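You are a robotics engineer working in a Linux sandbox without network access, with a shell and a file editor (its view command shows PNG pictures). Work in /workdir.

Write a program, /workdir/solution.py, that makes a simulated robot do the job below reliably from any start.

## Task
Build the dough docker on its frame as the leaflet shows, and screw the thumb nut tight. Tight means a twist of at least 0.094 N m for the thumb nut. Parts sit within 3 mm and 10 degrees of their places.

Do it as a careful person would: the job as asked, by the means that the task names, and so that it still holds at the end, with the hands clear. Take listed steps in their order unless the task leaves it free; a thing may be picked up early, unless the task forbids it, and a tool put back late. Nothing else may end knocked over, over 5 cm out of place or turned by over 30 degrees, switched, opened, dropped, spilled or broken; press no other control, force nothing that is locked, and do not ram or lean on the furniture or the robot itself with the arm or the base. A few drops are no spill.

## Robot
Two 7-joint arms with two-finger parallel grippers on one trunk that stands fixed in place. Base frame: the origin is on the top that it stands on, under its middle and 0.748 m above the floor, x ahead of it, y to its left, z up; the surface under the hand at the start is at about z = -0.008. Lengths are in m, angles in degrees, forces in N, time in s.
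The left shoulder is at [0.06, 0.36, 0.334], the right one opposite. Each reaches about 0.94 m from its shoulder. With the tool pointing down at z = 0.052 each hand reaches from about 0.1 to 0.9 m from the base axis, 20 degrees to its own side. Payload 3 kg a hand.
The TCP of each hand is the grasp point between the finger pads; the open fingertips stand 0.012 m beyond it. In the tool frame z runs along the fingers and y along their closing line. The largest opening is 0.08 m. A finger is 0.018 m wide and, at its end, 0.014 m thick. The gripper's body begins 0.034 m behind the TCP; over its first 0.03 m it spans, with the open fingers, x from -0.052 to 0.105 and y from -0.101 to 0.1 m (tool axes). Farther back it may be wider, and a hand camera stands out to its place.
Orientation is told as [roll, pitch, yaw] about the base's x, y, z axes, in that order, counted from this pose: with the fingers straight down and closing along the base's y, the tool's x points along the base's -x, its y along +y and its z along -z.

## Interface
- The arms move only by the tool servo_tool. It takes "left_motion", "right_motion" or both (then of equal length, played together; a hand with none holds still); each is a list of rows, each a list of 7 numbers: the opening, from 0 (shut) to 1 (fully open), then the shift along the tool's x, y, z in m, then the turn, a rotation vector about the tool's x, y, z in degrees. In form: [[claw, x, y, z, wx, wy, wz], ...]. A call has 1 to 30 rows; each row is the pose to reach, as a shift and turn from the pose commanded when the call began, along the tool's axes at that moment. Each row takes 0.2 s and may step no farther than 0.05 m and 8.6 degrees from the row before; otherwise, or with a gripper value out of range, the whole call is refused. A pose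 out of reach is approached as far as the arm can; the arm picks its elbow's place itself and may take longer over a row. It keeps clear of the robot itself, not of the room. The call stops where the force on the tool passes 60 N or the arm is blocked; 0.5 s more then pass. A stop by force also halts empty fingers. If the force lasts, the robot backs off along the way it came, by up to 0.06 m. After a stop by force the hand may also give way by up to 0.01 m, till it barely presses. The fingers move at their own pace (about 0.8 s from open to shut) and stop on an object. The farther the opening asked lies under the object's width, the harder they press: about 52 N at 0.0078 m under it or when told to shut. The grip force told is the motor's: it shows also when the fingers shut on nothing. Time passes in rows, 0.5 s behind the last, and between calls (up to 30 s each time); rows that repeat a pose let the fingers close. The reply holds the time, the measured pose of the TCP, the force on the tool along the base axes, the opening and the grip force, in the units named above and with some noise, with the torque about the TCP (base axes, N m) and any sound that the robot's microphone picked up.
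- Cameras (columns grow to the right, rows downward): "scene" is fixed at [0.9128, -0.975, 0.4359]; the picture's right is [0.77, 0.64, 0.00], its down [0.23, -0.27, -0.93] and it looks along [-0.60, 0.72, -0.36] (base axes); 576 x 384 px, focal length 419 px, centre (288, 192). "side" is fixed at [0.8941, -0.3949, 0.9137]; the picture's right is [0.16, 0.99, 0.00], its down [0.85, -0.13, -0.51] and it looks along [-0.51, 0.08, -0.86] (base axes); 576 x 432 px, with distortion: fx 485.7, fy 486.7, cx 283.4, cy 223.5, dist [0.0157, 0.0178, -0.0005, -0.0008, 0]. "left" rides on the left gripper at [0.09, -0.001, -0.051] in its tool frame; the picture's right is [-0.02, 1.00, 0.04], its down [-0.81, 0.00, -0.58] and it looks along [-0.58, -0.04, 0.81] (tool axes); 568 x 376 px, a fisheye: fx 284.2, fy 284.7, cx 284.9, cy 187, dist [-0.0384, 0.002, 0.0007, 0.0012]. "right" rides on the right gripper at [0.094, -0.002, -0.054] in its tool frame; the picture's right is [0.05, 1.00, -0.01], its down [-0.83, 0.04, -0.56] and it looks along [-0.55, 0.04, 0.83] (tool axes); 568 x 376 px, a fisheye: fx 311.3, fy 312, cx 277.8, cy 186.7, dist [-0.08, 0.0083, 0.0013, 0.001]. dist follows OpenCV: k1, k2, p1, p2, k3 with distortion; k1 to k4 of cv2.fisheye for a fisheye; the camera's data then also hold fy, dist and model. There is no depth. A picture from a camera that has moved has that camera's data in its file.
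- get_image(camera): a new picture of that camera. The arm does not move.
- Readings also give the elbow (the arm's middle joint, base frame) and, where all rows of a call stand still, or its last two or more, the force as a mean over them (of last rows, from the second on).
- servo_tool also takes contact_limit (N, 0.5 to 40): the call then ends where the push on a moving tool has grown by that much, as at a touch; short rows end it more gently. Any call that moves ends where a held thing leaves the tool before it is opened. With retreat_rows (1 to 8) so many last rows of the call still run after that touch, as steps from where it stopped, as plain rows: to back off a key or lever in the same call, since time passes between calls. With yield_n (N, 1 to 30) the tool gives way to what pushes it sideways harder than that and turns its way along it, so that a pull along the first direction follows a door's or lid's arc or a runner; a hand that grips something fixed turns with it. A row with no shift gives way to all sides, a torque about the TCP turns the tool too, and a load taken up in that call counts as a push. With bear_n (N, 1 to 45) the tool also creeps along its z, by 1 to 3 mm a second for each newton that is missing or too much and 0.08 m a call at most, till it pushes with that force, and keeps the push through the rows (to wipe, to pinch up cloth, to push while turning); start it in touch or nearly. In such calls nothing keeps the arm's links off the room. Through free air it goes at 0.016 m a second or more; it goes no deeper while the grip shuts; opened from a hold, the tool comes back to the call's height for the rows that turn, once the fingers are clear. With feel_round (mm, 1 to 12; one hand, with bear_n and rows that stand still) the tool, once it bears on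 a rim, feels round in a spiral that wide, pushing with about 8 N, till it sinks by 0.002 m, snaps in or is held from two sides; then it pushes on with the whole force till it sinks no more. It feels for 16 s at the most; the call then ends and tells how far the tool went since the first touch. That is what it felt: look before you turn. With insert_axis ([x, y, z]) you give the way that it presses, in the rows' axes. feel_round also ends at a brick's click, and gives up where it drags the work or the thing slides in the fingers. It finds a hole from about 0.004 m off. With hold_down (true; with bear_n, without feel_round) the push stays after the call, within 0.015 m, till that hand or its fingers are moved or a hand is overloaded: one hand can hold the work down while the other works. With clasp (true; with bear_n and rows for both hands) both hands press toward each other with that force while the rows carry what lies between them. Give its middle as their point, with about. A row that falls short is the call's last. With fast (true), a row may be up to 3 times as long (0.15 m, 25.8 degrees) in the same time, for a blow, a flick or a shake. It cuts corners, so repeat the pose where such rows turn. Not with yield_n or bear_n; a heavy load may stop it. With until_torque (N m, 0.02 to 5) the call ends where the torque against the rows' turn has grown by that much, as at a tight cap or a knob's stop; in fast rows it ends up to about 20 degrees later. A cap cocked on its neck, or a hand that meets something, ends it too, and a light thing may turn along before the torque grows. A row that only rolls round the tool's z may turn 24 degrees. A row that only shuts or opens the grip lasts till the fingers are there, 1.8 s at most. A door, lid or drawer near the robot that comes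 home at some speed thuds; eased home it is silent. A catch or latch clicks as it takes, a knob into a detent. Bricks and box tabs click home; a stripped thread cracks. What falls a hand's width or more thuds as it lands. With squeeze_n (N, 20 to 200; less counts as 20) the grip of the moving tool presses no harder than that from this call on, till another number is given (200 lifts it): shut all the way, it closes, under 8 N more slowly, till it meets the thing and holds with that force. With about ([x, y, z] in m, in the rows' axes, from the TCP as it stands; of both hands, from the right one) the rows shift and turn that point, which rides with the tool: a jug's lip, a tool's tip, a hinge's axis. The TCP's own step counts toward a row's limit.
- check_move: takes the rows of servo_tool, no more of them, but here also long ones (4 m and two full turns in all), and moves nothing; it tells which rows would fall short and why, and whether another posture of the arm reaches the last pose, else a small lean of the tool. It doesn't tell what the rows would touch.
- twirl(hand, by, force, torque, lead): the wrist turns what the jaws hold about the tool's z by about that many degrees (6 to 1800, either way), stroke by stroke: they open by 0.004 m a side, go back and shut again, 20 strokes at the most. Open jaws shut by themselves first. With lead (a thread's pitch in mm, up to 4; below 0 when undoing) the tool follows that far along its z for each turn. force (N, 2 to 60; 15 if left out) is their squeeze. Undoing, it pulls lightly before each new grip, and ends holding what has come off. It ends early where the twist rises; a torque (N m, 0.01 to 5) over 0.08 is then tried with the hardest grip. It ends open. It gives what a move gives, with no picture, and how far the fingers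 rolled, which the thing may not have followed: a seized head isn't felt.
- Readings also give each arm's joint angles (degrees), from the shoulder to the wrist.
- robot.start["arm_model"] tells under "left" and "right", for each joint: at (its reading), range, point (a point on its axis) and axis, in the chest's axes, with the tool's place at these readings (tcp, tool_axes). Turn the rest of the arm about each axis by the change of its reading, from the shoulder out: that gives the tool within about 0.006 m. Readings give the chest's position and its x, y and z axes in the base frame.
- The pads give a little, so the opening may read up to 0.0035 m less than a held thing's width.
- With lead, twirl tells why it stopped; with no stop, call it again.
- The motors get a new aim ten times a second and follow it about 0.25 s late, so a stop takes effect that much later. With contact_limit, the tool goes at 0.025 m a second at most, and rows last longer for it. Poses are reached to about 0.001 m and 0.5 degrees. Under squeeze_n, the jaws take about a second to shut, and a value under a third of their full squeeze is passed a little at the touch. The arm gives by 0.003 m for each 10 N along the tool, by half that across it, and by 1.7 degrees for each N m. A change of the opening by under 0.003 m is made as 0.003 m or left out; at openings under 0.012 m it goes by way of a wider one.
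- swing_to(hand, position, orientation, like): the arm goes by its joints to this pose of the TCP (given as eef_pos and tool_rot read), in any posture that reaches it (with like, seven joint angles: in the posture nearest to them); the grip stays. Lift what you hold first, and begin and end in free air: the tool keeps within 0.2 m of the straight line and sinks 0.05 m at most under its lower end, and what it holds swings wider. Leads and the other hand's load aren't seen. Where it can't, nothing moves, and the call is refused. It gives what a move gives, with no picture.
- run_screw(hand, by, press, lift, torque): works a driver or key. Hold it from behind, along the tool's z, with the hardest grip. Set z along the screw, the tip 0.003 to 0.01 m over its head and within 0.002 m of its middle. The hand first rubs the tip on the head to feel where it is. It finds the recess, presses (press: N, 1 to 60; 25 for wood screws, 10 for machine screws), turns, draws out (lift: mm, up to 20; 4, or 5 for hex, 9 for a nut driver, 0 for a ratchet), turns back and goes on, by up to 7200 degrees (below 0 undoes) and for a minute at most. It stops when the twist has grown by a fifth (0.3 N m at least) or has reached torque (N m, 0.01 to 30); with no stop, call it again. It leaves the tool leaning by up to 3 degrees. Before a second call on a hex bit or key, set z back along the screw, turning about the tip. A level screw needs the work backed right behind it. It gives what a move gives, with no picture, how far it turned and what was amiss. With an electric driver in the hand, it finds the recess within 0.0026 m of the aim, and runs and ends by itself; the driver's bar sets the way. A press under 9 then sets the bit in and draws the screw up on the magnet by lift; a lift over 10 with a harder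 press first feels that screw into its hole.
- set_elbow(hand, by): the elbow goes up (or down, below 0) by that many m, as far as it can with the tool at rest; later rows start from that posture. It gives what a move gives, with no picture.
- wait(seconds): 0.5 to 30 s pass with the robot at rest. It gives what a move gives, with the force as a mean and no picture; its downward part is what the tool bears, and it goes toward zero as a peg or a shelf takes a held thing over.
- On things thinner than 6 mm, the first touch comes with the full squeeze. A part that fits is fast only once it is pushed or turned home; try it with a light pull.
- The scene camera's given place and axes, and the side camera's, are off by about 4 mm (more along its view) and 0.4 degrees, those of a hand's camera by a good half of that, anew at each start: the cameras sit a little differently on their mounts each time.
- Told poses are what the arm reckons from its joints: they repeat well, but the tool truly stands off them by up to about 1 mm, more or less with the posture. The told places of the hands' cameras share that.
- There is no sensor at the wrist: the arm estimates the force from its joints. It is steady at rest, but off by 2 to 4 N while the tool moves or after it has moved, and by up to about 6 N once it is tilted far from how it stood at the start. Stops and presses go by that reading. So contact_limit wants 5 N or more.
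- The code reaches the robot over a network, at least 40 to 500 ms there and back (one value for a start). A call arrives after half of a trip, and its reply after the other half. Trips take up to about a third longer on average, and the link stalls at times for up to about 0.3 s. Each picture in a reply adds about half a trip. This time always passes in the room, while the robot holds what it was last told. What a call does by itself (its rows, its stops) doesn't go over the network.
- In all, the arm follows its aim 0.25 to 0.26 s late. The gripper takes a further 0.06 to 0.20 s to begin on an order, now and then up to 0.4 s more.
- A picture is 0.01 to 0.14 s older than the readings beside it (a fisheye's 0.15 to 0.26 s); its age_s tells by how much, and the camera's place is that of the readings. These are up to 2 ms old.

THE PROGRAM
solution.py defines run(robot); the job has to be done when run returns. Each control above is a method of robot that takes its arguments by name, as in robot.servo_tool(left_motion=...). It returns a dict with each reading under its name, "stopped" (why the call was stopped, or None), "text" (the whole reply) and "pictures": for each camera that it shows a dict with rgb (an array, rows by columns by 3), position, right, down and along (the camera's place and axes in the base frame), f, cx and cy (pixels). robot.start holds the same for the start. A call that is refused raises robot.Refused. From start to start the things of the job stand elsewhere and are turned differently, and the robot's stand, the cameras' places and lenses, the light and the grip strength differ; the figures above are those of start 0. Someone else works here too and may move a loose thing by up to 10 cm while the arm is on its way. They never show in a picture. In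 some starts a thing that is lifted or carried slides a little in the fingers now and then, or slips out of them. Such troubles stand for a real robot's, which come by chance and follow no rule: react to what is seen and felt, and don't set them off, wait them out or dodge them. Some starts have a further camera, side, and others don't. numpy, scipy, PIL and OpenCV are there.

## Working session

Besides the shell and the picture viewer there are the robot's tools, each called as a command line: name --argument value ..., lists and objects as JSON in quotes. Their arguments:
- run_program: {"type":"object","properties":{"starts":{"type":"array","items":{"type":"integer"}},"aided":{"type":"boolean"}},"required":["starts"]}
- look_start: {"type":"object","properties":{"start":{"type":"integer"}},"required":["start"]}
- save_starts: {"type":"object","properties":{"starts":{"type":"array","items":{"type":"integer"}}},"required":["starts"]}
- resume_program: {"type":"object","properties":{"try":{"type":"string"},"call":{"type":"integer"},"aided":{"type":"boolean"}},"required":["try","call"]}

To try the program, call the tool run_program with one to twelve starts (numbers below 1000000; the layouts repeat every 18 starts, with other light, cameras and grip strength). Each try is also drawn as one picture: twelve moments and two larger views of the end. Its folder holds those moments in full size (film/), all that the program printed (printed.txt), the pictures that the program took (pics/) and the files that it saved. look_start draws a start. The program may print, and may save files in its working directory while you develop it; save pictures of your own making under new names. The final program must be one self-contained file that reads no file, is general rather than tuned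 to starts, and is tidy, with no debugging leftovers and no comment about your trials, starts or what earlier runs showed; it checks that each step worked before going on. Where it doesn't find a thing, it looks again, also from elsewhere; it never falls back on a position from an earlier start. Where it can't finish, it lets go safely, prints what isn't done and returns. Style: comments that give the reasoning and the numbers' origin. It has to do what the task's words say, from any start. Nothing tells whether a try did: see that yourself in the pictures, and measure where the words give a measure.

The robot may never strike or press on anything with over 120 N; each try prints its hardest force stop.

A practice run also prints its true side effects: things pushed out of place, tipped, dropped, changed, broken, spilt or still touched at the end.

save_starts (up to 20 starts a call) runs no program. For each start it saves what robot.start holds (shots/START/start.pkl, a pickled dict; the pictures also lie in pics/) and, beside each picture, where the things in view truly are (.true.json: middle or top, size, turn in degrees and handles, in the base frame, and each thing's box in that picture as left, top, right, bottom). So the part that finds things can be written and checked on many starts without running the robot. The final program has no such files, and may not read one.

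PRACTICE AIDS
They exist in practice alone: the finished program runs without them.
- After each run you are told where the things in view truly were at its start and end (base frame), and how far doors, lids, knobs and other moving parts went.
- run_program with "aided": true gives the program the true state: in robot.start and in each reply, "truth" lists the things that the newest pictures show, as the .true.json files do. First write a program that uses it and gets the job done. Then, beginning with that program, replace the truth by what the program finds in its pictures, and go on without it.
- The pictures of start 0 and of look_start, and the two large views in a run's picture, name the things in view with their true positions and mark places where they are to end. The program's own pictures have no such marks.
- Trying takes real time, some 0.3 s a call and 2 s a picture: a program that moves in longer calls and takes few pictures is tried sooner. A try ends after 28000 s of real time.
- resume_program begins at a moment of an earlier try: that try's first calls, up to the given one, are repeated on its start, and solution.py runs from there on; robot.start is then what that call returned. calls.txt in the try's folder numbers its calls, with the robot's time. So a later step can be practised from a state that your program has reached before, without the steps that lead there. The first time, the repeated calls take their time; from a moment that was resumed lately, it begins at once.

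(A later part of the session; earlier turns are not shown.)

```bash
cd /workdir/dev; cat src/10_geometry.py src/20_views.py src/30_eye.py
```

```text
from contextlib import suppress
from dataclasses import dataclass
from functools import partial
from itertools import islice

import cv2
import numpy as np
from scipy import ndimage
from scipy.spatial.distance import cdist
from scipy.spatial.transform import Rotation

UP = np.array([0.0, 0.0, 1.0])
TOOL_DOWN = np.diag([-1.0, 1.0, -1.0])      # the tool's axes at roll = pitch = yaw = 0


class GiveUp(Exception):
    """The job cannot be finished; the text says why."""


class Retry(Exception):
    """A step did not work and is to be tried afresh; the text says what was amiss."""


# ---------------------------------------------------------------------------
# Geometry
# ---------------------------------------------------------------------------

def wrap(angle, period=360.0):
    """The angle, brought as near to zero as whole periods allow."""
    return (angle + period / 2) % period - period / 2


def heading(angle):
    """Level unit vector(s) at this angle from the base's x."""
    a = np.radians(angle)
    return np.stack([np.cos(a), np.sin(a), np.zeros_like(a)], -1)


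def bearing(v):
    return np.degrees(np.arctan2(v[..., 1], v[..., 0]))


def level_distance(a, b):
    return np.linalg.norm(np.asarray(a)[..., :2] - np.asarray(b)[..., :2], axis=-1)


def unit(v):
    return v / np.maximum(np.linalg.norm(v, axis=-1, keepdims=True), 1e-9)


def at_height(p, z):
    return np.array([p[0], p[1], z])


def tool_axes(yaw, pitch=0.0, roll=0.0):
    """The tool's axes as columns. A pitch above zero raises the hand's camera side."""
    angles = np.stack(np.broadcast_arrays(roll, pitch, yaw), -1)
    return Rotation.from_euler("xyz", angles, degrees=True).as_matrix() @ TOOL_DOWN


def turn_by(rotvec):
    return Rotation.from_rotvec(rotvec, degrees=True).as_matrix()


def lattice(*axes):
    """Every combination of the given values, one to a row."""
    return np.stack(np.meshgrid(*axes, indexing="ij"), -1).reshape(-1, len(axes)).astype(float)


def span(half, step):
    """Evenly spaced values from -half to half."""
    return np.linspace(-half, half, 2 * int(round(half / step)) + 1)


def filled(low, high, step):
    """Points all through a box, at most this far apart."""
    return lattice(*[np.linspace(a, b, int(np.ceil((b - a) / step)) + 1) for a, b in zip(low, high)])


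def placed(points, origin, yaw):
    """Points given in a thing's own level axes, in the base frame."""
    return origin + points @ turn_by(yaw * UP).T


# ---------------------------------------------------------------------------
# Pictures, and fitting outlines to them
# ---------------------------------------------------------------------------

def sample(image, uv):
    """The image at these pixels, interpolated; zero outside."""
    flat = np.asarray(uv, np.float32).reshape(-1, 2)
    count = len(flat)
    # cv2.remap takes maps of under 32767 entries a side, so fold the list.
    folded = np.zeros((-(-count // 1024) * 1024, 2), np.float32)
    folded[:count] = flat
    out = cv2.remap(image, folded.reshape(-1, 1024, 2), None, cv2.INTER_LINEAR)
    return out.reshape(len(folded), -1)[:count].reshape(np.shape(uv)[:-1] + image.shape[2:])


class View:
    """A picture with its camera's place and lens."""

    def __init__(self, picture, tcp=None, tool=None):
        self.position = np.array(picture["position"], float)
        self.axes = np.array([picture[k] for k in ("right", "down", "along")], float)
        self.focal = np.array([picture["f"], picture.get("fy", picture["f"])], float)
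        self.centre = np.array([picture["cx"], picture["cy"]], float)
        self.dist = picture.get("dist")
        self.fisheye = picture.get("model") == "fisheye"
        # In logarithms, exposure and colour cast drop out of every difference.
        # The 10 grey levels that are added keep the grain of dark things small.
        rgb = np.asarray(picture["rgb"], np.float32)
        self.log = np.log(rgb + 10.0)
        # For edges, hue counts more than brightness, which glints and shadows change as well.
        grey = rgb.mean(-1, keepdims=True)
        mixed = (0.5 * grey + 1.5 * (rgb - grey)) / max(float(np.median(rgb)), 20.0)
        self.smooth = cv2.GaussianBlur(mixed, (0, 0), 0.6)
        self.valid = np.zeros(rgb.shape[:2], np.float32)
        self.valid[2:-2, 2:-2] = 1.0
        if self.fisheye:        # the corners lie outside the lens's circle
            rows, columns = np.indices(rgb.shape[:2])
            radius = np.hypot(columns - self.centre[0], rows - self.centre[1])
            self.valid[radius > 0.485 * rgb.shape[1]] = 0.0
        self.tcp, self.tool = tcp, tool     # the hand's pose, for a hand's camera

    def project(self, points):
        x, y, z = np.moveaxis((np.asarray(points) - self.position) @ self.axes.T, -1, 0)
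        k = self.dist
        if self.fisheye:
            r = np.maximum(np.hypot(x, y), 1e-9)
            t = np.minimum(np.arctan2(r, z), 1.5)
            t2 = t * t
            gain = t * (1 + t2 * (k[0] + t2 * (k[1] + t2 * (k[2] + t2 * k[3])))) / r
            a, b = x * gain, y * gain
        else:
            z = np.maximum(z, 1e-6)
            a, b = np.clip(x / z, -1.2, 1.2), np.clip(y / z, -1.2, 1.2)
            if k is not None:
                r2 = a * a + b * b
                gain = 1 + r2 * (k[0] + r2 * (k[1] + r2 * k[4]))
                a, b = (a * gain + 2 * k[2] * a * b + k[3] * (r2 + 2 * a * a),
                        b * gain + 2 * k[3] * a * b + k[2] * (r2 + 2 * b * b))
        return np.stack([a, b], -1) * self.focal + self.centre

    def read(self, image, points):
        """The image at these places in the room, and whether each is in sight."""
        uv = self.project(points)
        return sample(image, uv), sample(self.valid, uv) > 0.99

    def hide(self, corners):
        """Mark as out of sight what a convex body with these corners covers."""
        hull = cv2.convexHull(np.round(self.project(corners)).astype(np.int32))
        cv2.fillConvexPoly(self.valid, hull, 0.0)

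    def hide_balls(self, centres, radii):
        """The same for balls."""
        rays = centres - self.position
        distances = np.linalg.norm(rays, axis=1)
        ahead = rays @ self.axes[2] > 0.2 * distances
        sizes = self.focal[0] * np.arcsin(np.minimum(radii / distances, 0.8))
        for (u, v), size in zip(self.project(centres[ahead]), sizes[ahead]):
            cv2.circle(self.valid, (round(u), round(v)), round(size), 0.0, -1)

    def outline(self, edges):
        """Pixels and unit normals of edges, given as pairs of points."""
        uv = self.project(edges)
        along = unit(uv[..., 1, :] - uv[..., 0, :])
        return uv[..., 0, :], along[..., ::-1] * [1.0, -1.0]

    def contrast(self, uv, normal):
        """How much the colour changes across an edge at these pixels."""
        step = sample(self.smooth, uv + 0.8 * normal) - sample(self.smooth, uv - 0.8 * normal)
        return np.linalg.norm(step, axis=-1) * (sample(self.valid, uv) > 0.99)


def segment(a, b, count):
    """A straight edge as pairs: a point on it, and one a little farther along it."""
    a, b = np.asarray(a, float), np.asarray(b, float)
    t = np.linspace(0, 1, count)[:, None] + [0.0, 0.01]
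    return a + t[..., None] * (b - a)


def arc(centre, radius, first, last, count):
    """A level arc as such pairs."""
    return centre + radius * heading(np.linspace(first, last, count)[:, None] + [0.0, 0.5])


def edge_score(view, edges):
    """0 to 1: how well outlines (one to a row of the first axes) lie on edges in the picture."""
    strength = view.contrast(*view.outline(edges))
    return np.mean(strength / (strength + 0.15), -1)


def fit_edges(views, model, guess, spread, reaches=(3.0, 2.0, 1.5, 1.5)):
    """Refine a model's parameters till its outline lies on the pictures' edges.

    model(parameters, view) gives the edges; spread is how far each parameter is
    expected to lie from the guess. Each round looks so many pixels to either side
    of the outline for the strongest change of colour, then takes a least-squares
    step in which points that disagree with the rest count for little.
    Gives the parameters and the share of the outline that was found.
    """
    guess, spread = np.asarray(guess, float), np.asarray(spread, float)
    x = guess.copy()
    for reach in reaches:
        steps = span(reach, 0.125)
        slopes, offsets, strengths = [], [], []
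        for view in views:
            uv, normal = view.outline(model(x, view))
            profile = view.contrast(uv[:, None] + steps[:, None] * normal[:, None], normal[:, None])
            best = ndimage.gaussian_filter1d(profile, 2.0, axis=1, mode="nearest").argmax(1)
            inside = (best > 0) & (best < len(steps) - 1)
            offsets.append(steps[best])
            strengths.append(profile.max(1) * inside)
            nudged = [view.project(model(x + 0.02 * d, view)[:, 0]) for d in np.diag(spread)]
            slopes.append(np.sum((np.array(nudged) - uv) * normal, -1).T / 0.02)
        slope, offset, strength = np.vstack(slopes), np.hstack(offsets), np.hstack(strengths)
        trust = strength ** 2 / (strength ** 2 + 0.08 ** 2)     # 0.08: about twice the grain
        step = np.zeros(len(x))
        for tolerance in (reach, reach / 2, 0.5, 0.5):
            weight = 4.0 * trust / (1 + ((offset - slope @ step) / tolerance) ** 2) ** 2
            step = np.linalg.solve(slope.T * weight @ slope + np.eye(len(x)),
                                   slope.T @ (weight * offset) - (x - guess) / spread)
        x += step * spread
    return x, float(np.mean(trust * (np.abs(offset - slope @ step) < 0.75)))


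# ---------------------------------------------------------------------------
# The hand's camera
# ---------------------------------------------------------------------------

def pad_edges():
    """Edges of the two black pads of the open hand (tool frame, measured in its pictures)."""
    one = np.concatenate([
        segment([0.009, 0.049, -0.003], [0.009, 0.049, 0.0085], 12),
        segment([0.009, 0.041, 0.010], [0.009, 0.048, 0.010], 10),
        segment([-0.009, 0.041, -0.0046], [-0.009, 0.046, -0.0046], 8),
        segment([-0.009, 0.040, -0.0036], [-0.009, 0.040, -0.0006], 4)])
    return np.concatenate([one, one * [1, -1, 1]])


def camera_offset(shots):
    """How far a hand's camera truly sits from its told place, in the tool frame.

    The told place is some millimetres out, more than a bore's play on the axle.
    The pads stand beside the grasp point, so once they are seen where they are,
    so is everything near the fingers.
    """
    edges = pad_edges()
    views = [View(*shot) for shot in shots]

    def model(shift, view):
        return view.tcp + (edges + shift[..., None, None, :]) @ view.tool.T

    shifts = lattice(span(0.009, 0.0015), span(0.008, 0.0005), span(0.009, 0.0005))
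    score = sum(edge_score(view, model(shifts, view)) for view in views[:3])
    shift, found = fit_edges(views, model, shifts[score.argmax()], [0.004] * 3)
    if found < 0.5:
        raise GiveUp("a hand's camera does not show its fingers")
    return -shift


def hand_view(picture, tcp, tool, opening, offset):
    """A hand camera's view from its corrected place, without what the hand covers."""
    view = View(picture, tcp, tool)
    view.position = view.position + tool @ offset
    for y in np.arange(-0.1, 0.1, 0.02):        # the palm, in slices since the lens bends its edge
        view.hide(tcp + lattice([-0.02, 0.02], [y, y + 0.02], [-0.08, -0.033]) @ tool.T)
    for side in (-1, 1):
        inner = side * opening / 2
        pad = lattice([-0.009, 0.009], inner + side * np.array([-0.0005, 0.016]), [-0.005, 0.011])
        root = lattice([-0.011, 0.011], inner + side * np.array([0.016, 0.03]), [-0.034, -0.022])
        view.hide(tcp + pad @ tool.T)
        view.hide(tcp + np.vstack([root, lattice([-0.009, 0.009], [inner + side * 0.006,
                                                 inner + side * 0.016], [-0.004])]) @ tool.T)
    return view
```

```bash
cd /workdir/dev; cat src/40_find.py src/45_outlines.py src/50_measure.py
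```

```text
# ---------------------------------------------------------------------------
# The kit, and finding it by its colours
# ---------------------------------------------------------------------------

@dataclass(frozen=True)
class Kind:
    """A kind of part. Sizes are those of a kit of middling size, measured in close
    pictures; a kit is larger or smaller as a whole, by Frame.scale."""
    name: str
    radius: float       # over everything
    face: float         # radius of the round top face
    bore: float         # radius of the bore's mouth
    height: float
    gripped: float      # its width between the pads


BUSH = Kind("end bush", 0.0109, 0.0109, 0.0051, 0.0078, 0.0216)
DISC = Kind("spiked disc", 0.0262, 0.0170, 0.0051, 0.0109, 0.0497)
SPACER = Kind("spacer", 0.0094, 0.0094, 0.0049, 0.0099, 0.0188)
NUT = Kind("thumb nut", 0.0148, 0.0142, 0.0, 0.0214, 0.0285)
KINDS = (BUSH, DISC, SPACER, NUT)

# The leaflet's steps 2 to 9, from the collar up; step 10 is the nut.
STACK = [BUSH] + [DISC, SPACER] * 5 + [DISC, BUSH]

# The frame in its stand: heights over the table, lengths from the axle toward the handle.
AXLE_RADIUS, AXLE_TOP, THREAD_LENGTH, COLLAR_TOP = 0.0039, 0.176, 0.0122, 0.0338
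HANDLE_HEIGHT, HANDLE_FROM, HANDLE_TO, HANDLE_RADIUS = 0.092, 0.088, 0.201, 0.0126
STAND_FROM, STAND_TO, STAND_HALF_WIDTH, STAND_HEIGHT = -0.029, 0.211, 0.0312, 0.010
RIM_FROM, RIM_HALF_WIDTH, RIM_HEIGHT = -0.018, 0.0196, 0.0224

# The leaflet's card, in shares of its width: how far its top edge lies behind and over its foot.
LEAFLET_DEPTH, LEAFLET_HEIGHT = 0.365, 0.632


@dataclass(eq=False)
class Part:
    kind: Kind
    place: np.ndarray           # the middle of its foot
    spikes: float = None        # the bearing of a disc's spike, once seen from near by
    failures: int = 0           # how often a hand came for it in vain


@dataclass
class Frame:
    foot: np.ndarray            # on the table, under the axle
    yaw: float                  # from the axle toward the handle
    scale: float = 1.0
    tip: np.ndarray = None      # the top of the axle, once seen from near by


def ramp(value, zero, one):
    return np.clip((value - zero) / (one - zero), 0.0, 1.0).astype(np.float32)


def colour_maps(view, table_z):
    """For each pixel, how much it looks like each material (0 to 1).

    Colours are taken against the wooden top, the commonest warm colour in the picture.
    """
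    if not hasattr(view, "maps"):
        colours, seen = view.read(view.log, lattice(span(0.45, 0.01) + 0.35, span(0.7, 0.01), [table_z]))
        colours = colours[seen]
        warmth = colours[:, 0] - colours[:, 2]
        wood = np.median(colours[np.abs(warmth - np.percentile(warmth, 90)) < 0.16], 0)
        red, green, blue = np.moveaxis(cv2.GaussianBlur(view.log, (0, 0), 0.6) - wood, -1, 0)
        light = (red + green + blue) / 3
        cool = ramp(blue - red, 0.12, 0.22)
        bluish = ramp(blue - red, 0.55, 0.8)
        reddish = ramp(red - green, 0.25, 0.45) * ramp(green - blue, 0.4, 0.25)
        brassy = ramp(green - blue, 0.1, 0.3)
        dark = ramp(light, -0.4, -0.65)
        view.maps = {
            "wood": (1 - cool) * (1 - reddish) * (1 - brassy) * ramp(light, -1.0, -0.7),
            "grey": cool * (1 - bluish),
            "red": reddish,
            "paper": cool * (1 - bluish) * ramp(light, -0.4, -0.2),
            BUSH: brassy,
            DISC: cool * (1 - bluish) * ramp(light, -0.25, 0.0),
            SPACER: bluish,
            NUT: dark * ramp(blue - red, 0.05, 0.15) * (1 - bluish)}
    return view.maps


class Plan:
    """A level grid over the table, onto which pictures are laid."""

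    def __init__(self, low, high, cell):
        self.cell = cell
        x, y = np.arange(low[0], high[0], cell), np.arange(low[1], high[1], cell)
        self.points = lattice(x, y, [0.0]).reshape(len(x), len(y), 3)

    def lay(self, view, material, table_z, height):
        """A material's map, for things at this height, and where the view has sight."""
        value, seen = view.read(colour_maps(view, table_z)[material], self.points + (table_z + height) * UP)
        return value * seen, seen.astype(np.float32)

    def mean(self, views, material, table_z, height):
        layers = [self.lay(view, material, table_z, height) for view in views]
        return sum(value for value, _ in layers) / (sum(seen for _, seen in layers) + 0.3)

    def over(self, layer, inside, reach):
        """The mean of a layer over a shape, with that shape's origin at every cell in turn."""
        steps = np.arange(-int(reach / self.cell) - 1, int(reach / self.cell) + 2) * self.cell
        kernel = inside(*np.meshgrid(steps, steps, indexing="ij")).astype(np.float32)
        return cv2.filter2D(layer, -1, kernel / kernel.sum(), borderType=cv2.BORDER_CONSTANT)

    def over_ring(self, layer, inner, outer):
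        return self.over(layer, lambda x, y: (np.hypot(x, y) >= inner) & (np.hypot(x, y) <= outer), outer)

    def over_strip(self, layer, yaw, along, across):
        c, s, _ = heading(yaw)

        def within(value, limits):
            return ramp(np.minimum(value - limits[0], limits[1] - value), -self.cell / 2, self.cell / 2)

        return self.over(layer, lambda x, y: within(c * x + s * y, along) * within(c * y - s * x, across),
                         np.hypot(np.abs(along).max(), np.abs(across).max()))

    def best(self, score_at, choices):
        """The highest score over all cells and choices, with its place and its choice."""
        found = []
        for choice in choices:
            score = score_at(*choice)
            cell = np.unravel_index(score.argmax(), score.shape)
            found.append((float(score[cell]), self.points[cell], choice))
        return max(found, key=lambda entry: entry[0])


BENCH_LOW, BENCH_HIGH = (-0.15, -0.9), (1.05, 0.9)      # all that the hands can reach


def find_frame(views, table_z):
    """The frame: a red handle over one end of a long grey stand. None if there is none."""
    def search(plan, choices):
        red = plan.mean(views, "red", table_z, HANDLE_HEIGHT)
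        solid = 1 - plan.mean(views, "wood", table_z, 0.006)

        def score(yaw, k):
            def standing_out(layer, first, last, half):
                inner = plan.over_strip(layer, yaw, (first, last), (-half, half))
                wider = plan.over_strip(layer, yaw, (first - 0.012, last + 0.012), (-half - 0.012, half + 0.012))
                return 0.3 * inner + inner - wider

            return (2 * standing_out(red, HANDLE_FROM * k, HANDLE_TO * k, HANDLE_RADIUS * k)
                    * standing_out(solid, STAND_FROM * k, STAND_TO * k, STAND_HALF_WIDTH * k))

        return plan.best(score, choices)

    _, place, (yaw, _) = search(Plan(BENCH_LOW, BENCH_HIGH, 0.006), lattice(np.arange(0, 360, 5), [1.0]))
    score, place, (yaw, scale) = search(Plan(place - 0.27, place + 0.27, 0.002),
                                        lattice(yaw + span(5, 1), 1 + span(0.06, 0.03)))
    return Frame(at_height(place, table_z), yaw, scale) if score > 0.15 else None


def find_leaflet(views, table_z):
    """The leaflet's foot: the wood ends along a line some 0.4 m long, and goes on past both
    its ends. Gives the line's middle, the way the leaflet faces and its width, or None."""
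    def search(plan, choices):
        wood = plan.mean(views, "wood", table_z, 0.0)
        depth = 3 * plan.cell

        def score(facing, half):
            def behind(*across):
                return plan.over_strip(wood, facing, (-depth, 0.0), across)

            step = plan.over_strip(wood, facing, (0.0, depth), (-half, half)) - behind(-half, half)
            left = behind(half, half + 0.05) - behind(half - 0.05, half)
            right = behind(-half - 0.05, -half) - behind(-half, 0.05 - half)
            return step * (np.maximum(left, 0) * np.maximum(right, 0)) ** 0.25

        return plan.best(score, choices)

    _, place, (facing, _) = search(Plan(BENCH_LOW, BENCH_HIGH, 0.01), lattice(np.arange(0, 360, 5), [0.2, 0.22]))
    score, place, (facing, half) = search(Plan(place - 0.32, place + 0.32, 0.003),
                                          lattice(facing + span(5, 1), 0.21 + span(0.03, 0.006)))
    return (at_height(place, table_z), facing, 2 * half) if score > 0.2 else None


def find_wall(views, table_z, leaflet):
    """The wall behind the leaflet: a point at its foot and the way it faces.

    Its steel skirting mirrors the wood, so the edge to look for is the skirting's top.
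    """
    foot, facing, width = leaflet
    options = lattice(facing + span(20, 1), np.arange(0.42 * width, 0.42 * width + 0.2, 0.005))
    sideways = np.concatenate([np.arange(0.25, 0.7, 0.015), -np.arange(0.25, 0.7, 0.015)])
    out, along = heading(options[:, :1]), heading(options[:, :1] + 90)
    line = foot + 0.05 * UP - options[:, 1:, None] * out + sideways[:, None] * along
    score = np.zeros(len(options))
    for view in views:
        before, seen = view.read(colour_maps(view, table_z)["wood"], line + 0.02 * out - 0.02 * UP)
        behind, also = view.read(colour_maps(view, table_z)["wood"], line + 0.02 * UP)
        score += np.sum((before - behind) * seen * also, 1)
    facing, depth = options[score.argmax()]
    return foot - depth * heading(facing), facing


def find_parts(views, table_z, scale, low=BENCH_LOW, high=BENCH_HIGH):
    """Loose parts: patches of a kind's colour and size with wood round them."""
    plan = Plan(low, high, 0.002)
    found = []
    for kind in KINDS:
        height, face, radius = 0.8 * kind.height * scale, kind.face * scale, kind.radius * scale
        total = weights = 0.0
        for view in views:
            colour, seen = plan.lay(view, kind, table_z, height)
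            wood, _ = plan.lay(view, "wood", table_z, height)
            around = (radius + 0.004, radius + 0.012)
            score = plan.over_ring(colour, kind.bore, face) - 0.8 * plan.over_ring(colour, *around)
            # A view counts by how many pixels it spends on the spot, and not at all
            # where it sees no wood near it.
            ray = plan.points + table_z * UP - view.position
            pixels = np.pi * (face * view.focal[0]) ** 2 * -ray[..., 2] / np.linalg.norm(ray, axis=-1) ** 3
            weight = (ramp(pixels, 5, 120) * ramp(plan.over_ring(wood, *around), 0.35, 0.65)
                      * ramp(plan.over_ring(seen, 0, face), 0.7, 1.0))
            total, weights = total + weight * score, weights + weight
        score = total / (weights + 0.1)
        for cell in np.argwhere((score > 0.4) & (score == ndimage.maximum_filter(score, 9))):
            found.append((score[tuple(cell)], Part(kind, plan.points[tuple(cell)] + table_z * UP)))
    parts = []
    for _, part in sorted(found, key=lambda entry: -entry[0]):
        if all(level_distance(part.place, other.place) > 0.8 * (part.kind.radius + other.kind.radius)
               for other in parts):
            parts.append(part)
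    return parts


def wood_share(views, table_z, places, radius):
    """How much bare wood shows within this radius of each place; what is out of sight is not wood."""
    spots = np.vstack([share * radius * heading(np.arange(0, 360, 30)) for share in (0.6, 1.0)])
    wood = sight = 0.0
    for view in views:
        value, seen = view.read(colour_maps(view, table_z)["wood"], places[..., None, :] + spots)
        wood, sight = wood + value * seen, sight + seen
    return np.mean(wood / np.maximum(sight, 1), -1)


# ---------------------------------------------------------------------------
# Outlines of the kit's pieces, each in its own axes, for a camera at `eye`
# ---------------------------------------------------------------------------

def rod_edges(eye, a, b, radius, count):
    """The two sides of a round rod."""
    a, b = np.asarray(a, float), np.asarray(b, float)
    aside = np.cross(unit(b - a), eye - a)
    nearer = min(radius / max(np.linalg.norm(aside), 1e-9), 1.0)
    front = nearer * np.cross(unit(aside), unit(b - a))
    offsets = [radius * (front + side * np.sqrt(1 - nearer ** 2) * unit(aside)) for side in (-1, 1)]
    return np.concatenate([segment(a + offset, b + offset, count) for offset in offsets])


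def drum_edges(eye, radius, bottom, top, chamfer=0.0):
    """What stands out of an upright cylinder: the top's far side, the foot's near side, two flanks."""
    near = bearing(eye)
    half = np.degrees(np.arccos(min(radius / np.hypot(*eye[:2]), 1.0)))
    return np.concatenate([arc(top * UP, radius - chamfer, near + half + 10, near + 350 - half, 28),
                           arc(bottom * UP, radius, near - half, near + half, 28),
                           rod_edges(eye, (bottom + 0.001) * UP, (top - chamfer - 0.001) * UP, radius, 5)])


def part_edges(kind, eye):
    if kind is NUT:     # its head, which stands on a narrower boss
        return drum_edges(eye, kind.face, 0.0066, kind.height, chamfer=0.002)
    near = bearing(eye)
    edges = [arc(kind.height * UP, kind.bore, near - 75, near + 75, 12)]
    if kind is not DISC:
        return np.concatenate(edges + [drum_edges(eye, kind.face, 0.0, kind.height)])
    edges.append(arc(kind.height * UP, kind.face, 0, 350, 36))
    middle = kind.height / 2 * UP
    for out in heading(near - wrap(near, 30) + span(120, 30)):      # the hub hides the other spikes
        across = unit(np.cross(out, eye - middle))
        edges += [segment(middle + 0.0185 * out + side * 0.0022 * across,
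                          middle + 0.025 * out + side * 0.0013 * across, 4) for side in (-1, 1)]
        point = middle + kind.radius * out
        edges.append(segment(point - 0.0003 * across, point + 0.0003 * across, 2))
    return np.concatenate(edges)


def tip_edges(eye, length):
    """So much of the axle as is bare, from its chamfered top down. The grey thread shows
    well; the shaft under it mirrors the wood."""
    near = bearing(eye)
    edges = [arc(0 * UP, 0.0031, near + 115, near + 245, 20),
             rod_edges(eye, -0.0012 * UP, -min(length, THREAD_LENGTH) * UP, AXLE_RADIUS, 14)]
    if length > THREAD_LENGTH + 0.004:
        edges += [arc(-THREAD_LENGTH * UP, AXLE_RADIUS, near - 65, near + 65, 12),
                  rod_edges(eye, -THREAD_LENGTH * UP, -length * UP, AXLE_RADIUS, 12)]
    return np.concatenate(edges)


def frame_edges(eye):
    """The stand's plate and rim, the handle and the axle."""
    near = np.sign(eye[1])
    plate, rim = near * STAND_HALF_WIDTH, near * RIM_HALF_WIDTH
    return np.concatenate([
        segment([STAND_FROM, plate, 0], [STAND_TO, plate, 0], 40),
        segment([STAND_FROM, -plate, STAND_HEIGHT], [0.045, -plate, STAND_HEIGHT], 20),
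        segment([STAND_FROM, -plate, STAND_HEIGHT], [STAND_FROM, plate, STAND_HEIGHT], 20),
        segment([STAND_TO, rim, STAND_HEIGHT], [STAND_TO, plate, STAND_HEIGHT], 6),
        segment([STAND_TO, -rim, RIM_HEIGHT], [STAND_TO, rim, RIM_HEIGHT], 14),
        rod_edges(eye, [0.12, 0, HANDLE_HEIGHT], [0.185, 0, HANDLE_HEIGHT], HANDLE_RADIUS, 15),
        AXLE_TOP * UP + tip_edges(eye - AXLE_TOP * UP, 0.13)])


@dataclass
class Fit:
    place: np.ndarray
    axes: np.ndarray
    scale: float
    share: float        # of its outline that was found


def trials(x=(0,), y=(0,), z=(0,), pitch=(0,), yaw=(0,), scale=(0,)):
    """Changes of a shape's place (m), turn (degrees) and size to be tried, along its own axes."""
    return lattice(x, y, z, [0], pitch, yaw, scale)


def fit_shape(views, edges_for, place, axes, scale, changes, shift, turn=(0, 0, 0), size=0.0, **options):
    """Lay a shape on the pictures: take the best of the changes, then refine it.
    shift, turn and size tell how far from there it may truly be."""
    edges = {view: edges_for((view.position - place) @ axes / scale) for view in views}

    def model(x, view):
        turned = np.einsum("...ij,abj->...abi", turn_by(x[..., 3:6]), edges[view])
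        return place + (x[..., None, None, :3] + (scale + x[..., None, None, 6:]) * turned) @ axes.T

    scores = [sum(edge_score(view, model(batch, view)) for view in views)
              for batch in np.array_split(changes, 1 + len(changes) // 1000)]
    spread = np.maximum([*shift, *turn, size], 1e-6)
    x, share = fit_edges(views, model, changes[np.hstack(scores).argmax()], spread, **options)
    return Fit(place + axes @ x[:3], axes @ turn_by(x[3:6]), scale + x[6], share)


# ---------------------------------------------------------------------------
# Measuring things from near by
# ---------------------------------------------------------------------------

def measure_frame(views, frame):
    """The frame's outline, which also gives the table's height and the kit's size."""
    def shaft(eye):
        return rod_edges(eye, 0.045 * UP, 0.155 * UP, AXLE_RADIUS, 40)

    axes = turn_by(frame.yaw * UP)
    axle = fit_shape(views, shaft, frame.foot, axes, 1.0, trials(span(0.012, 0.0005), span(0.012, 0.0005)),
                     shift=(0.001, 0.001, 0))
    return fit_shape(views, frame_edges, axle.place, axes, 1.0,
                     trials(z=span(0.012, 0.001), yaw=span(4, 0.5), scale=span(0.08, 0.005)),
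                     shift=(0.001, 0.001, 0.002), turn=(0, 0, 1), size=0.01)


def measure_part(view, part, scale):
    """A part on the table. The first of the fit's axes points along a spike."""
    turns = span(13.5, 3) if part.kind is DISC else (0,)
    return fit_shape([view], partial(part_edges, part.kind), part.place, np.eye(3), scale,
                     trials(span(0.008, 0.0007), span(0.008, 0.0007), yaw=turns),
                     shift=(0.002, 0.002, 0), turn=(0, 0, 3 * (part.kind is DISC)), size=0.02)


def measure_tip(views, frame, bare):
    """The axle's tip. The frame has about a degree of play in its stand, so the tip wanders."""
    return fit_shape(views, partial(tip_edges, length=min(bare - 0.002, 0.04)), frame.tip, np.eye(3), frame.scale,
                     trials(span(0.005, 0.0004), span(0.005, 0.0004), span(0.003, 0.001)),
                     shift=(0.001, 0.001, 0.001), turn=(0.5, 0.5, 0))


def measure_held(view, kind, foot, scale):
    """A part in the upright hand, whose foot is expected at this place in the tool frame."""
    axes = view.tool @ TOOL_DOWN

    def edges(eye):     # a disc is held between its spikes
        between = turn_by(15 * UP)
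        return part_edges(kind, eye @ between) @ between.T

    return fit_shape([view], edges, view.tcp + view.tool @ foot, axes, scale,
                     trials(x=span(0.012, 0.0003), pitch=span(20, 4)),
                     shift=(0.002, 0.0005, 0.0002), turn=(1, 5, 2), size=0.02)


def measure_stacked(view, kind, frame, foot_z):
    """A part on the axle, expected with its foot at this height."""
    share = (foot_z - frame.foot[2]) / (frame.tip[2] - frame.foot[2])
    place = frame.foot + share * (frame.tip - frame.foot)
    return fit_shape([view], partial(part_edges, kind), place, turn_by(frame.yaw * UP), frame.scale,
                     trials(z=span(0.008, 0.001), yaw=span(13.5, 3) if kind is DISC else (0,)),
                     shift=(0.0004, 0.0004, 0.003), turn=(0, 0, 3 * (kind is DISC)))
```

```bash
cd /workdir/dev; cat src/60_arm.py src/70_room.py
```

```text
# ---------------------------------------------------------------------------
# The arms. A pose is [x, y, z, yaw, pitch]; its yaw is not wrapped, so that it
# also tells how far the wrist is wound.
# ---------------------------------------------------------------------------

FULL_OPENING = 0.08
FINGERTIP, FINGER_HALF_WIDTH = 0.0124, 0.009
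# From the arm model: the wrist's middle lies behind the grasp point and beside the tool's axis.
WRIST_BACK, WRIST_ASIDE, UPPER_ARM, FOREARM = 0.207, 0.088, 0.3266, 0.3928
CRANKS = (-14.6, 12.1, 0.0)     # the links' own axes, against the lines from joint to joint


def pose_at(place, yaw, pitch=0.0):
    return np.array([*place[:3], yaw, pitch], float)


def shifted(pose, by):
    """The pose, moved along its own tool axes."""
    return pose_at(pose[:3] + tool_axes(*pose[3:]) @ by, *pose[3:])


def steps_between(poses, length, angle):
    """Poses along the lines from one pose to the next, no farther apart than this."""
    steps = []
    for a, b in zip(poses, poses[1:]):
        count = max(np.linalg.norm(b[:3] - a[:3]) / length, np.linalg.norm(b[3:] - a[3:]) / angle, 1)
        steps.extend(np.linspace(a, b, int(np.ceil(count)) + 1)[1:])
    return np.array(steps)


class Arm:
    """One arm with its hand and camera."""

    def __init__(self, robot, side):
        self.robot, self.side = robot, side
        model = robot.start["arm_model"][side]
        self.shoulder = np.add(robot.start["chest position"], model["point"][0])
        self.sense = np.sign(model["axis"][0][2])       # one arm counts its turning joints the other way
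        # The last joint turns against the first. This is its middle, as a yaw from the arm's own bearing.
        self.unwound = -self.sense * np.mean(model["range"][6])
        self.opening = FULL_OPENING     # as asked; self.width is as measured
        self.offset = None              # of the camera
        self.parked = False
        self.most_folded = 173          # the elbow's angle
        self.note(robot.start)
        self.resync()

    def note(self, reply):
        self.tcp = np.array(reply[self.side + "_eef_pos"], float)
        self.angles = np.array(reply[self.side + "_tool_rot"][::-1], float)
        self.tool = tool_axes(*self.angles)
        self.force = np.array(reply[self.side + "_force"], float)
        self.width = reply[self.side + "_grip_width"]
        self.joints = reply[self.side + "_joint angles"]
        self.stopped = reply.get("stopped")
        return reply

    def resync(self):
        """Rows count from the pose last commanded, which no reading gives: take the measured one for it."""
        middle = self.easy_yaw(self.tcp)
        self.pose = pose_at(self.tcp, middle + wrap(self.angles[0] - middle), self.angles[1])
        self.aimed_axes = self.tool

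    def easy_yaw(self, place):
        """The yaw that leaves the wrist in the middle of its range at this place."""
        return bearing(place[..., :3] - self.shoulder) + self.unwound

    def posture(self, poses):
        """Where the wrist and the elbow stand at these poses, with the elbow up."""
        along = tool_axes(poses[:, 3], poses[:, 4])[:, :, 2]
        behind = poses[:, :3] - WRIST_BACK * along
        inward = heading(bearing(self.shoulder - behind))
        wrist = behind + WRIST_ASIDE * unit(inward - np.sum(inward * along, 1, keepdims=True) * along)
        line = wrist - self.shoulder
        length = np.linalg.norm(line, axis=1, keepdims=True)
        ahead = np.clip((length ** 2 + UPPER_ARM ** 2 - FOREARM ** 2) / (2 * length), -UPPER_ARM, UPPER_ARM)
        upward = unit(UP - line * line[:, 2:] / length ** 2)
        return wrist, self.shoulder + ahead * unit(line) + np.sqrt(UPPER_ARM ** 2 - ahead ** 2) * upward

    def bends(self, poses):
        """The angles of joints 2, 4 and 6 in that posture, and the bearing of the arm."""
        wrist, elbow = self.posture(poses)
        outward = bearing(wrist - self.shoulder)
        links = np.array([elbow - self.shoulder, wrist - elbow, tool_axes(poses[:, 3], poses[:, 4])[:, :, 2]])
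        slopes = np.degrees(np.arctan2(np.sum(links * heading(outward), -1), links[..., 2])).T + CRANKS
        return wrap(np.diff(slopes, prepend=0.0) - 60) + 60, outward

    def may_reach(self, poses):
        """A quick test by the joints' ranges; can_follow has the last word."""
        _, elbow, wrist = self.bends(poses)[0].T
        return ((elbow > 43) & (elbow < self.most_folded) & (wrist > -20)
                & (np.abs(poses[:, 3] - self.easy_yaw(poses)) < 145))

    def rows(self, poses):
        rows, turn = [], np.zeros(3)
        for pose in poses:
            nearest = Rotation.from_matrix(self.aimed_axes.T @ tool_axes(*pose[3:])).as_rotvec(degrees=True)
            # Past half a turn, the short way round would wind the wrist the wrong way.
            turn = min((nearest, nearest - 360 * unit(nearest)), key=lambda way: np.linalg.norm(way - turn))
            shift = self.aimed_axes.T @ (pose[:3] - self.pose[:3])
            rows.append([float(value) for value in (self.opening / FULL_OPENING, *shift, *turn)])
        return {self.side + "_motion": rows}

    def can_follow(self, poses):
        """Whether the robot says that the arm gets through these poses, clear of itself."""
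        steps = steps_between([self.pose, *poses], 0.12, 45)
        steps = steps[np.linspace(0, len(steps) - 1, min(len(steps), 30)).round().astype(int)]
        return "every row is in reach" in self.robot.check_move(**self.rows(steps))["text"]

    def move(self, *poses, step=0.045, **options):
        """Go through these poses. True if the hand got there without being stopped."""
        steps = steps_between([self.pose, *poses, poses[-1]], step, 8.0)
        for batch in np.array_split(steps, -(-len(steps) // 21)):       # 21 rows stay under half a turn
            self.note(self.robot.servo_tool(**self.rows(batch), **options))
            self.pose, self.aimed_axes = batch[-1], tool_axes(*batch[-1, 3:])
            short = (np.linalg.norm(self.tcp - self.pose[:3]) > 0.006
                     or np.linalg.norm(self.tool - self.aimed_axes) > 0.08)
            if self.stopped or short:
                self.resync()
                return False
        return True

    def straighten(self):
        """With the hand upright and at rest, bring the elbow back to where posture() has it.
        Rows let the upper arm twist, which would take the elbow sideways into the room."""
        if abs(self.joints[2]) < 15:
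            return
        ((shoulder, elbow, wrist),), (outward,) = self.bends(self.pose[None])
        like = [self.sense * outward, shoulder, 0, elbow, 0, wrist, self.sense * (outward - self.pose[3])]
        with suppress(self.robot.Refused):
            self.note(self.robot.swing_to(hand=self.side, position=self.pose[:3].tolist(),
                                          orientation=[0, 0, float(wrap(self.pose[3]))],
                                          like=[float(angle) for angle in like]))
            self.resync()

    def set_fingers(self, opening, **options):
        """Open or shut the fingers with the hand at rest."""
        self.opening = float(np.clip(opening, 0.0, FULL_OPENING))
        return self.note(self.robot.servo_tool(**self.rows([self.pose] * 3), **options))

    def picture(self):
        return self.robot.get_image(camera=self.side)["pictures"][self.side]

    def look(self):
        return hand_view(self.picture(), self.tcp, self.tool, self.width, self.offset)


# ---------------------------------------------------------------------------
# Keeping clear of the room. The robot avoids only itself, so the hand, wrist
# and forearm are tested here against all that the cameras have found.
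# ---------------------------------------------------------------------------

# The hand as boxes in the tool frame (measured in the fixed cameras' pictures).
HAND_BOXES = np.array([
    [(-0.022, -0.103, -0.100), (0.022, 0.103, -0.034)],     # palm
    [(-0.053, -0.023, -0.076), (-0.020, 0.023, -0.037)],    # the box on its back
    [(0.072, -0.020, -0.080), (0.110, 0.020, -0.050)],      # camera
    [(0.078, -0.020, -0.050), (0.102, 0.020, -0.041)],      # its lowest edge
    [(-0.036, -0.020, -0.100), (0.085, 0.020, -0.062)],     # its bracket
    [(-0.040, -0.090, -0.140), (0.040, 0.090, -0.100)],     # the bulge on the arm's last link
    [(-0.044, -0.044, -0.290), (0.044, 0.044, -0.100)]])    # that link
HOVER = 0.06        # back from a grip; from here the hand's camera looks straight at the part
CARRY = 0.235       # over the table: a held part passes the tallest axle by 3 cm
LEANS = (15, 30, 43, -13, -25)      # any farther, the box or the camera would meet the table


class Room:
    """All that is known of the bench."""

    def __init__(self, shoulders):
        self.shoulders = shoulders
        self.table_z = -0.005   # till it is measured: the robot stands within about 1 cm of the top
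        self.frame = self.leaflet = self.wall = None
        self.loose = []         # parts on the table
        self.stacked = []       # kinds on the axle

    def stack_top(self):
        return self.table_z + self.frame.scale * (COLLAR_TOP + sum(kind.height for kind in self.stacked))

    def set_table(self, z):
        self.table_z = z
        for place in [self.frame.foot] + [part.place for part in self.loose]:
            place[2] = z

    def fixtures(self):
        """All but the table and the loose parts, as groups of balls: (centres, radius).
        The radii include a margin for how well each thing's place is known."""
        groups = [(filled((0, 0, 0), (0, 0, 0.09), 0.015), 0.052),          # the mast between the arms
                  (filled((-0.04, 0, 0.11), (0.04, 0, 0.11), 0.02), 0.04),
                  (np.linspace((0, 0, 0.12), (-0.06, 0, 0.6), 25), 0.03)]
        for shoulder in self.shoulders:                                     # each arm's plate and column
            foot = at_height(shoulder, self.table_z)
            groups += [(foot + filled((-0.118, -0.09, 0.005), (0.094, 0.09, 0.005), 0.014), 0.011),
                       (foot + filled((-0.06, 0, 0.03), (0, 0, 0.09), 0.03), 0.075),
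                       (filled(foot + 0.12 * UP, shoulder, 0.03), 0.075)]
        k = self.frame.scale
        rod = filled((0, 0, COLLAR_TOP), (0, 0, AXLE_TOP), 0.006)
        kit = [(filled((first + 0.003, 0.003 - half, top - 0.003),          # the stand's plate and rim
                       (STAND_TO - 0.003, half - 0.003, top - 0.003), 0.0055), 0.004)
               for first, half, top in ((STAND_FROM, STAND_HALF_WIDTH, STAND_HEIGHT),
                                        (RIM_FROM, RIM_HALF_WIDTH, RIM_HEIGHT))]
        kit += [(filled((0.151, -0.015, 0.03), (0.163, 0.015, 0.097), 0.008), 0.008),         # the cradle
                (filled((0.058, 0, 0.03), (0.058, 0, HANDLE_HEIGHT), 0.006), 0.012),          # the fork
                (filled((0.066, 0, HANDLE_HEIGHT), (HANDLE_TO - 0.007, 0, HANDLE_HEIGHT), 0.006), 0.015),
                (rod, 0.008)]
        kit += [(point + 0.019 * heading(np.arange(0, 360, 20)), 0.01) for point in rod
                if self.table_z + k * point[2] < self.stack_top() - 0.001]
        groups += [(placed(k * centres, self.frame.foot, self.frame.yaw), radius) for centres, radius in kit]
        if self.leaflet:
            foot, facing, width = self.leaflet
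            up, across = filled((0, -0.5), (1, 0.5), 0.04).T
            card = np.stack([-LEAFLET_DEPTH * up, across, LEAFLET_HEIGHT * up], 1)
            flap = np.stack([-1.25 * LEAFLET_DEPTH * up, across, 0 * up], 1)
            groups.append((placed(width * np.vstack([card, flap]), foot, facing), 0.012))
        if self.wall:       # with a cable duct along it
            wall = filled((0, -0.9, 0), (0, 0.9, 1.0), 0.05)
            duct = filled((0.05, -0.9, 0.19), (0.05, 0.9, 0.28), 0.045)
            groups.append((placed(np.vstack([wall, duct]), *self.wall), 0.04))
        return groups

    def obstacles(self, without=None):
        """The centres and radii of all those balls, and of such round every loose part but one."""
        rims = [(part.place + self.frame.scale * (part.kind.radius * heading(np.arange(0, 360, 20))
                                                  + part.kind.height * UP), 0.001)
                for part in self.loose if part is not without]
        groups = self.fixtures() + rims
        return (np.vstack([centres for centres, _ in groups]),
                np.hstack([np.full(len(centres), radius) for centres, radius in groups]))

    def note_parts(self, views):
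        """Bring the list of loose parts up to date with these pictures."""
        for centres, radius in self.fixtures():
            for view in views:
                view.hide_balls(centres, radius)
        cameras = np.array([view.position[:2] for view in views])
        seen = find_parts(views, self.table_z, self.frame.scale,
                          np.maximum(cameras.min(0) - 0.5, BENCH_LOW), np.minimum(cameras.max(0) + 0.5, BENCH_HIGH))
        for part in list(self.loose):
            same = [new for new in seen if new.kind is part.kind and level_distance(new.place, part.place) < 0.018]
            if same:
                part.place = same[0].place
                seen.remove(same[0])
            elif wood_share(views, self.table_z, part.place + part.kind.height / 2 * UP, part.kind.face) > 0.85:
                self.loose.remove(part)
        self.loose += seen


def clearance(obstacles, arm, poses, opening):
    """For each pose, the least room between the arm and an obstacle (15 mm at most)."""
    points, margins = obstacles
    inner = opening / 2
    fingers = np.array([[(-0.009, inner, -0.006), (0.009, inner + 0.015, FINGERTIP)],
                        [(-0.011, inner, -0.034), (0.011, inner + 0.029, -0.006)]])
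    boxes = np.concatenate([HAND_BOXES, fingers, fingers * [1, -1, 1]])
    middles, halves = boxes.mean(1), np.abs(boxes[:, 1] - boxes[:, 0]) / 2
    # Forearm and wrist as balls, the last for the motor that bulges out to the arm's left.
    # They grow toward the elbow, which may have drifted by some 6 cm.
    radii = np.array([*np.linspace(0.12, 0.06, 6), 0.06, 0.06])
    result = []
    for pose, axes, wrist, elbow in zip(poses, tool_axes(poses[:, 3], poses[:, 4]), *arm.posture(poses)):
        balls = np.vstack([np.linspace(elbow, wrist, 6), (wrist + pose[:3] - WRIST_BACK * axes[:, 2]) / 2,
                           wrist + 0.075 * heading(bearing(wrist - arm.shoulder) + 90)])
        room = (cdist(balls, points) - radii[:, None] - margins).min()
        local = (points - pose[:3]) @ axes
        near = (np.abs(local - [0.03, 0, -0.14]) - margins[:, None] < [0.1, 0.12, 0.17]).all(1)
        outside = np.abs(local[near, None] - middles) - halves
        gaps = np.linalg.norm(np.maximum(outside, 0), axis=2) + np.minimum(outside.max(2), 0)
        result.append((gaps.min(1) - margins[near]).min(initial=min(room, 0.015)))
    return np.array(result)


def routes(room, arm, goal, without=None):
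    """Ways to a pose that keep clear of the room: straight if it is near, else up, across and down."""
    def lifted(pose, z):
        """Upright over a pose, or as near to that as the arm comes with ease."""
        reach = np.clip(level_distance(pose, arm.shoulder), 0.30, 0.76)
        place = arm.shoulder + reach * heading(bearing(pose[:3] - arm.shoulder))
        return pose_at(at_height(place, max(z, pose[2])), pose[3])

    def round_the_shoulder(a, b):
        ends = np.array([a, b])[:, :3]
        reach = np.linspace(*level_distance(ends, arm.shoulder), 7)[:, None]
        poses = np.linspace(a, b, 7)
        poses[:, :2] = (arm.shoulder + reach * heading(np.linspace(*bearing(ends - arm.shoulder), 7)))[:, :2]
        return poses

    near = np.linalg.norm(goal[:3] - arm.pose[:3]) < 0.15 and abs(goal[3] - arm.pose[3]) < 65
    ways = [[goal]] if near else []
    for height in (CARRY, CARRY + 0.1):
        a, b = (lifted(pose, room.table_z + height) for pose in (arm.pose, goal))
        # The first corner is named twice, since the arm lags its aim and would cut it.
        ways += [[a, a, b, goal], [a, *round_the_shoulder(a, b), goal]]
    obstacles = room.obstacles(without)
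    for way in ways:
        poses = steps_between([arm.pose, arm.pose, *way], 0.015, 8.0)
        if arm.may_reach(poses)[len(poses) // 4:].all():
            spare = clearance(obstacles, arm, poses, max(arm.width, arm.opening))
            # Under way, keep 1 cm more room, but no more than the two ends allow near them.
            ramps = 0.002 * np.arange(-1, len(poses) - 1)
            if (spare >= np.minimum(0.01, np.minimum(min(spare[0], 0) + ramps, ramps[::-1]))).all():
                yield way


def grip_pose(place, yaw, pitch):
    """The pose that grips a part here, with the fingers' lowest corner 1 mm over the table."""
    lean = np.radians(abs(pitch))
    return pose_at(place + (FINGERTIP * np.cos(lean) + FINGER_HALF_WIDTH * np.sin(lean) + 0.001) * UP, yaw, pitch)


def hover_over(grip):
    return shifted(grip, [0, 0, -HOVER])


def opening_for(kind):
    """7 mm to spare at either side of a part."""
    return 2 * kind.radius + 0.014


def grips(room, arm, part, pitches):
    """Poses in which an arm can get at a part, each with a cost: mostly for the room it lacks.

    The lean is about the fingers' closing line, so the pads stay upright; it lets the hand
    stand away from the handle, the leaflet or the arm's own base. A leaning hand only moves
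    the part into the open, so it may also take it off the pads' middle.
    """
    obstacles = room.obstacles(part)
    middle = arm.easy_yaw(part.place)

    def yaws(pitch):
        if part.spikes is None:     # these include the yaws that fit best beside the stand
            return middle + wrap(room.frame.yaw - middle, 15) + span(150, 15)
        # A pad holds a disc firmly by two of its twelve spikes. For shifting it one spike will
        # do, and a pad that leans far is too narrow down there for two.
        phases = (15,) if pitch == 0 else (0, 15) if abs(pitch) < 20 else (0,)
        return np.hstack([middle + wrap(part.spikes + phase - middle, 30) + span(150, 30) for phase in phases])

    found = []
    for yaw, pitch in ((yaw, pitch) for pitch in pitches for yaw in yaws(pitch)):
        options = []
        for short in (0.0, 0.003, 0.006) if pitch and part.kind is not DISC else (0.0,):
            grip = grip_pose(part.place + short * np.sign(pitch) * heading(yaw), yaw, pitch)
            way_in = np.linspace(grip, hover_over(grip), 5)
            if not arm.may_reach(way_in).all():
                break
            spare = clearance(obstacles, arm, way_in, opening_for(part.kind)).min()
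            if spare > -0.001:
                options.append((1e5 * max(0.012 - spare, 0) ** 2 + 500 * short + 0.05 * abs(pitch)
                                + 0.01 * abs(yaw - middle) + 0.015 * abs(yaw - arm.pose[3]), grip))
            if not -0.007 < spare < 0.008:
                break
        found += sorted(options, key=lambda option: option[0])[:1]
    return found
```

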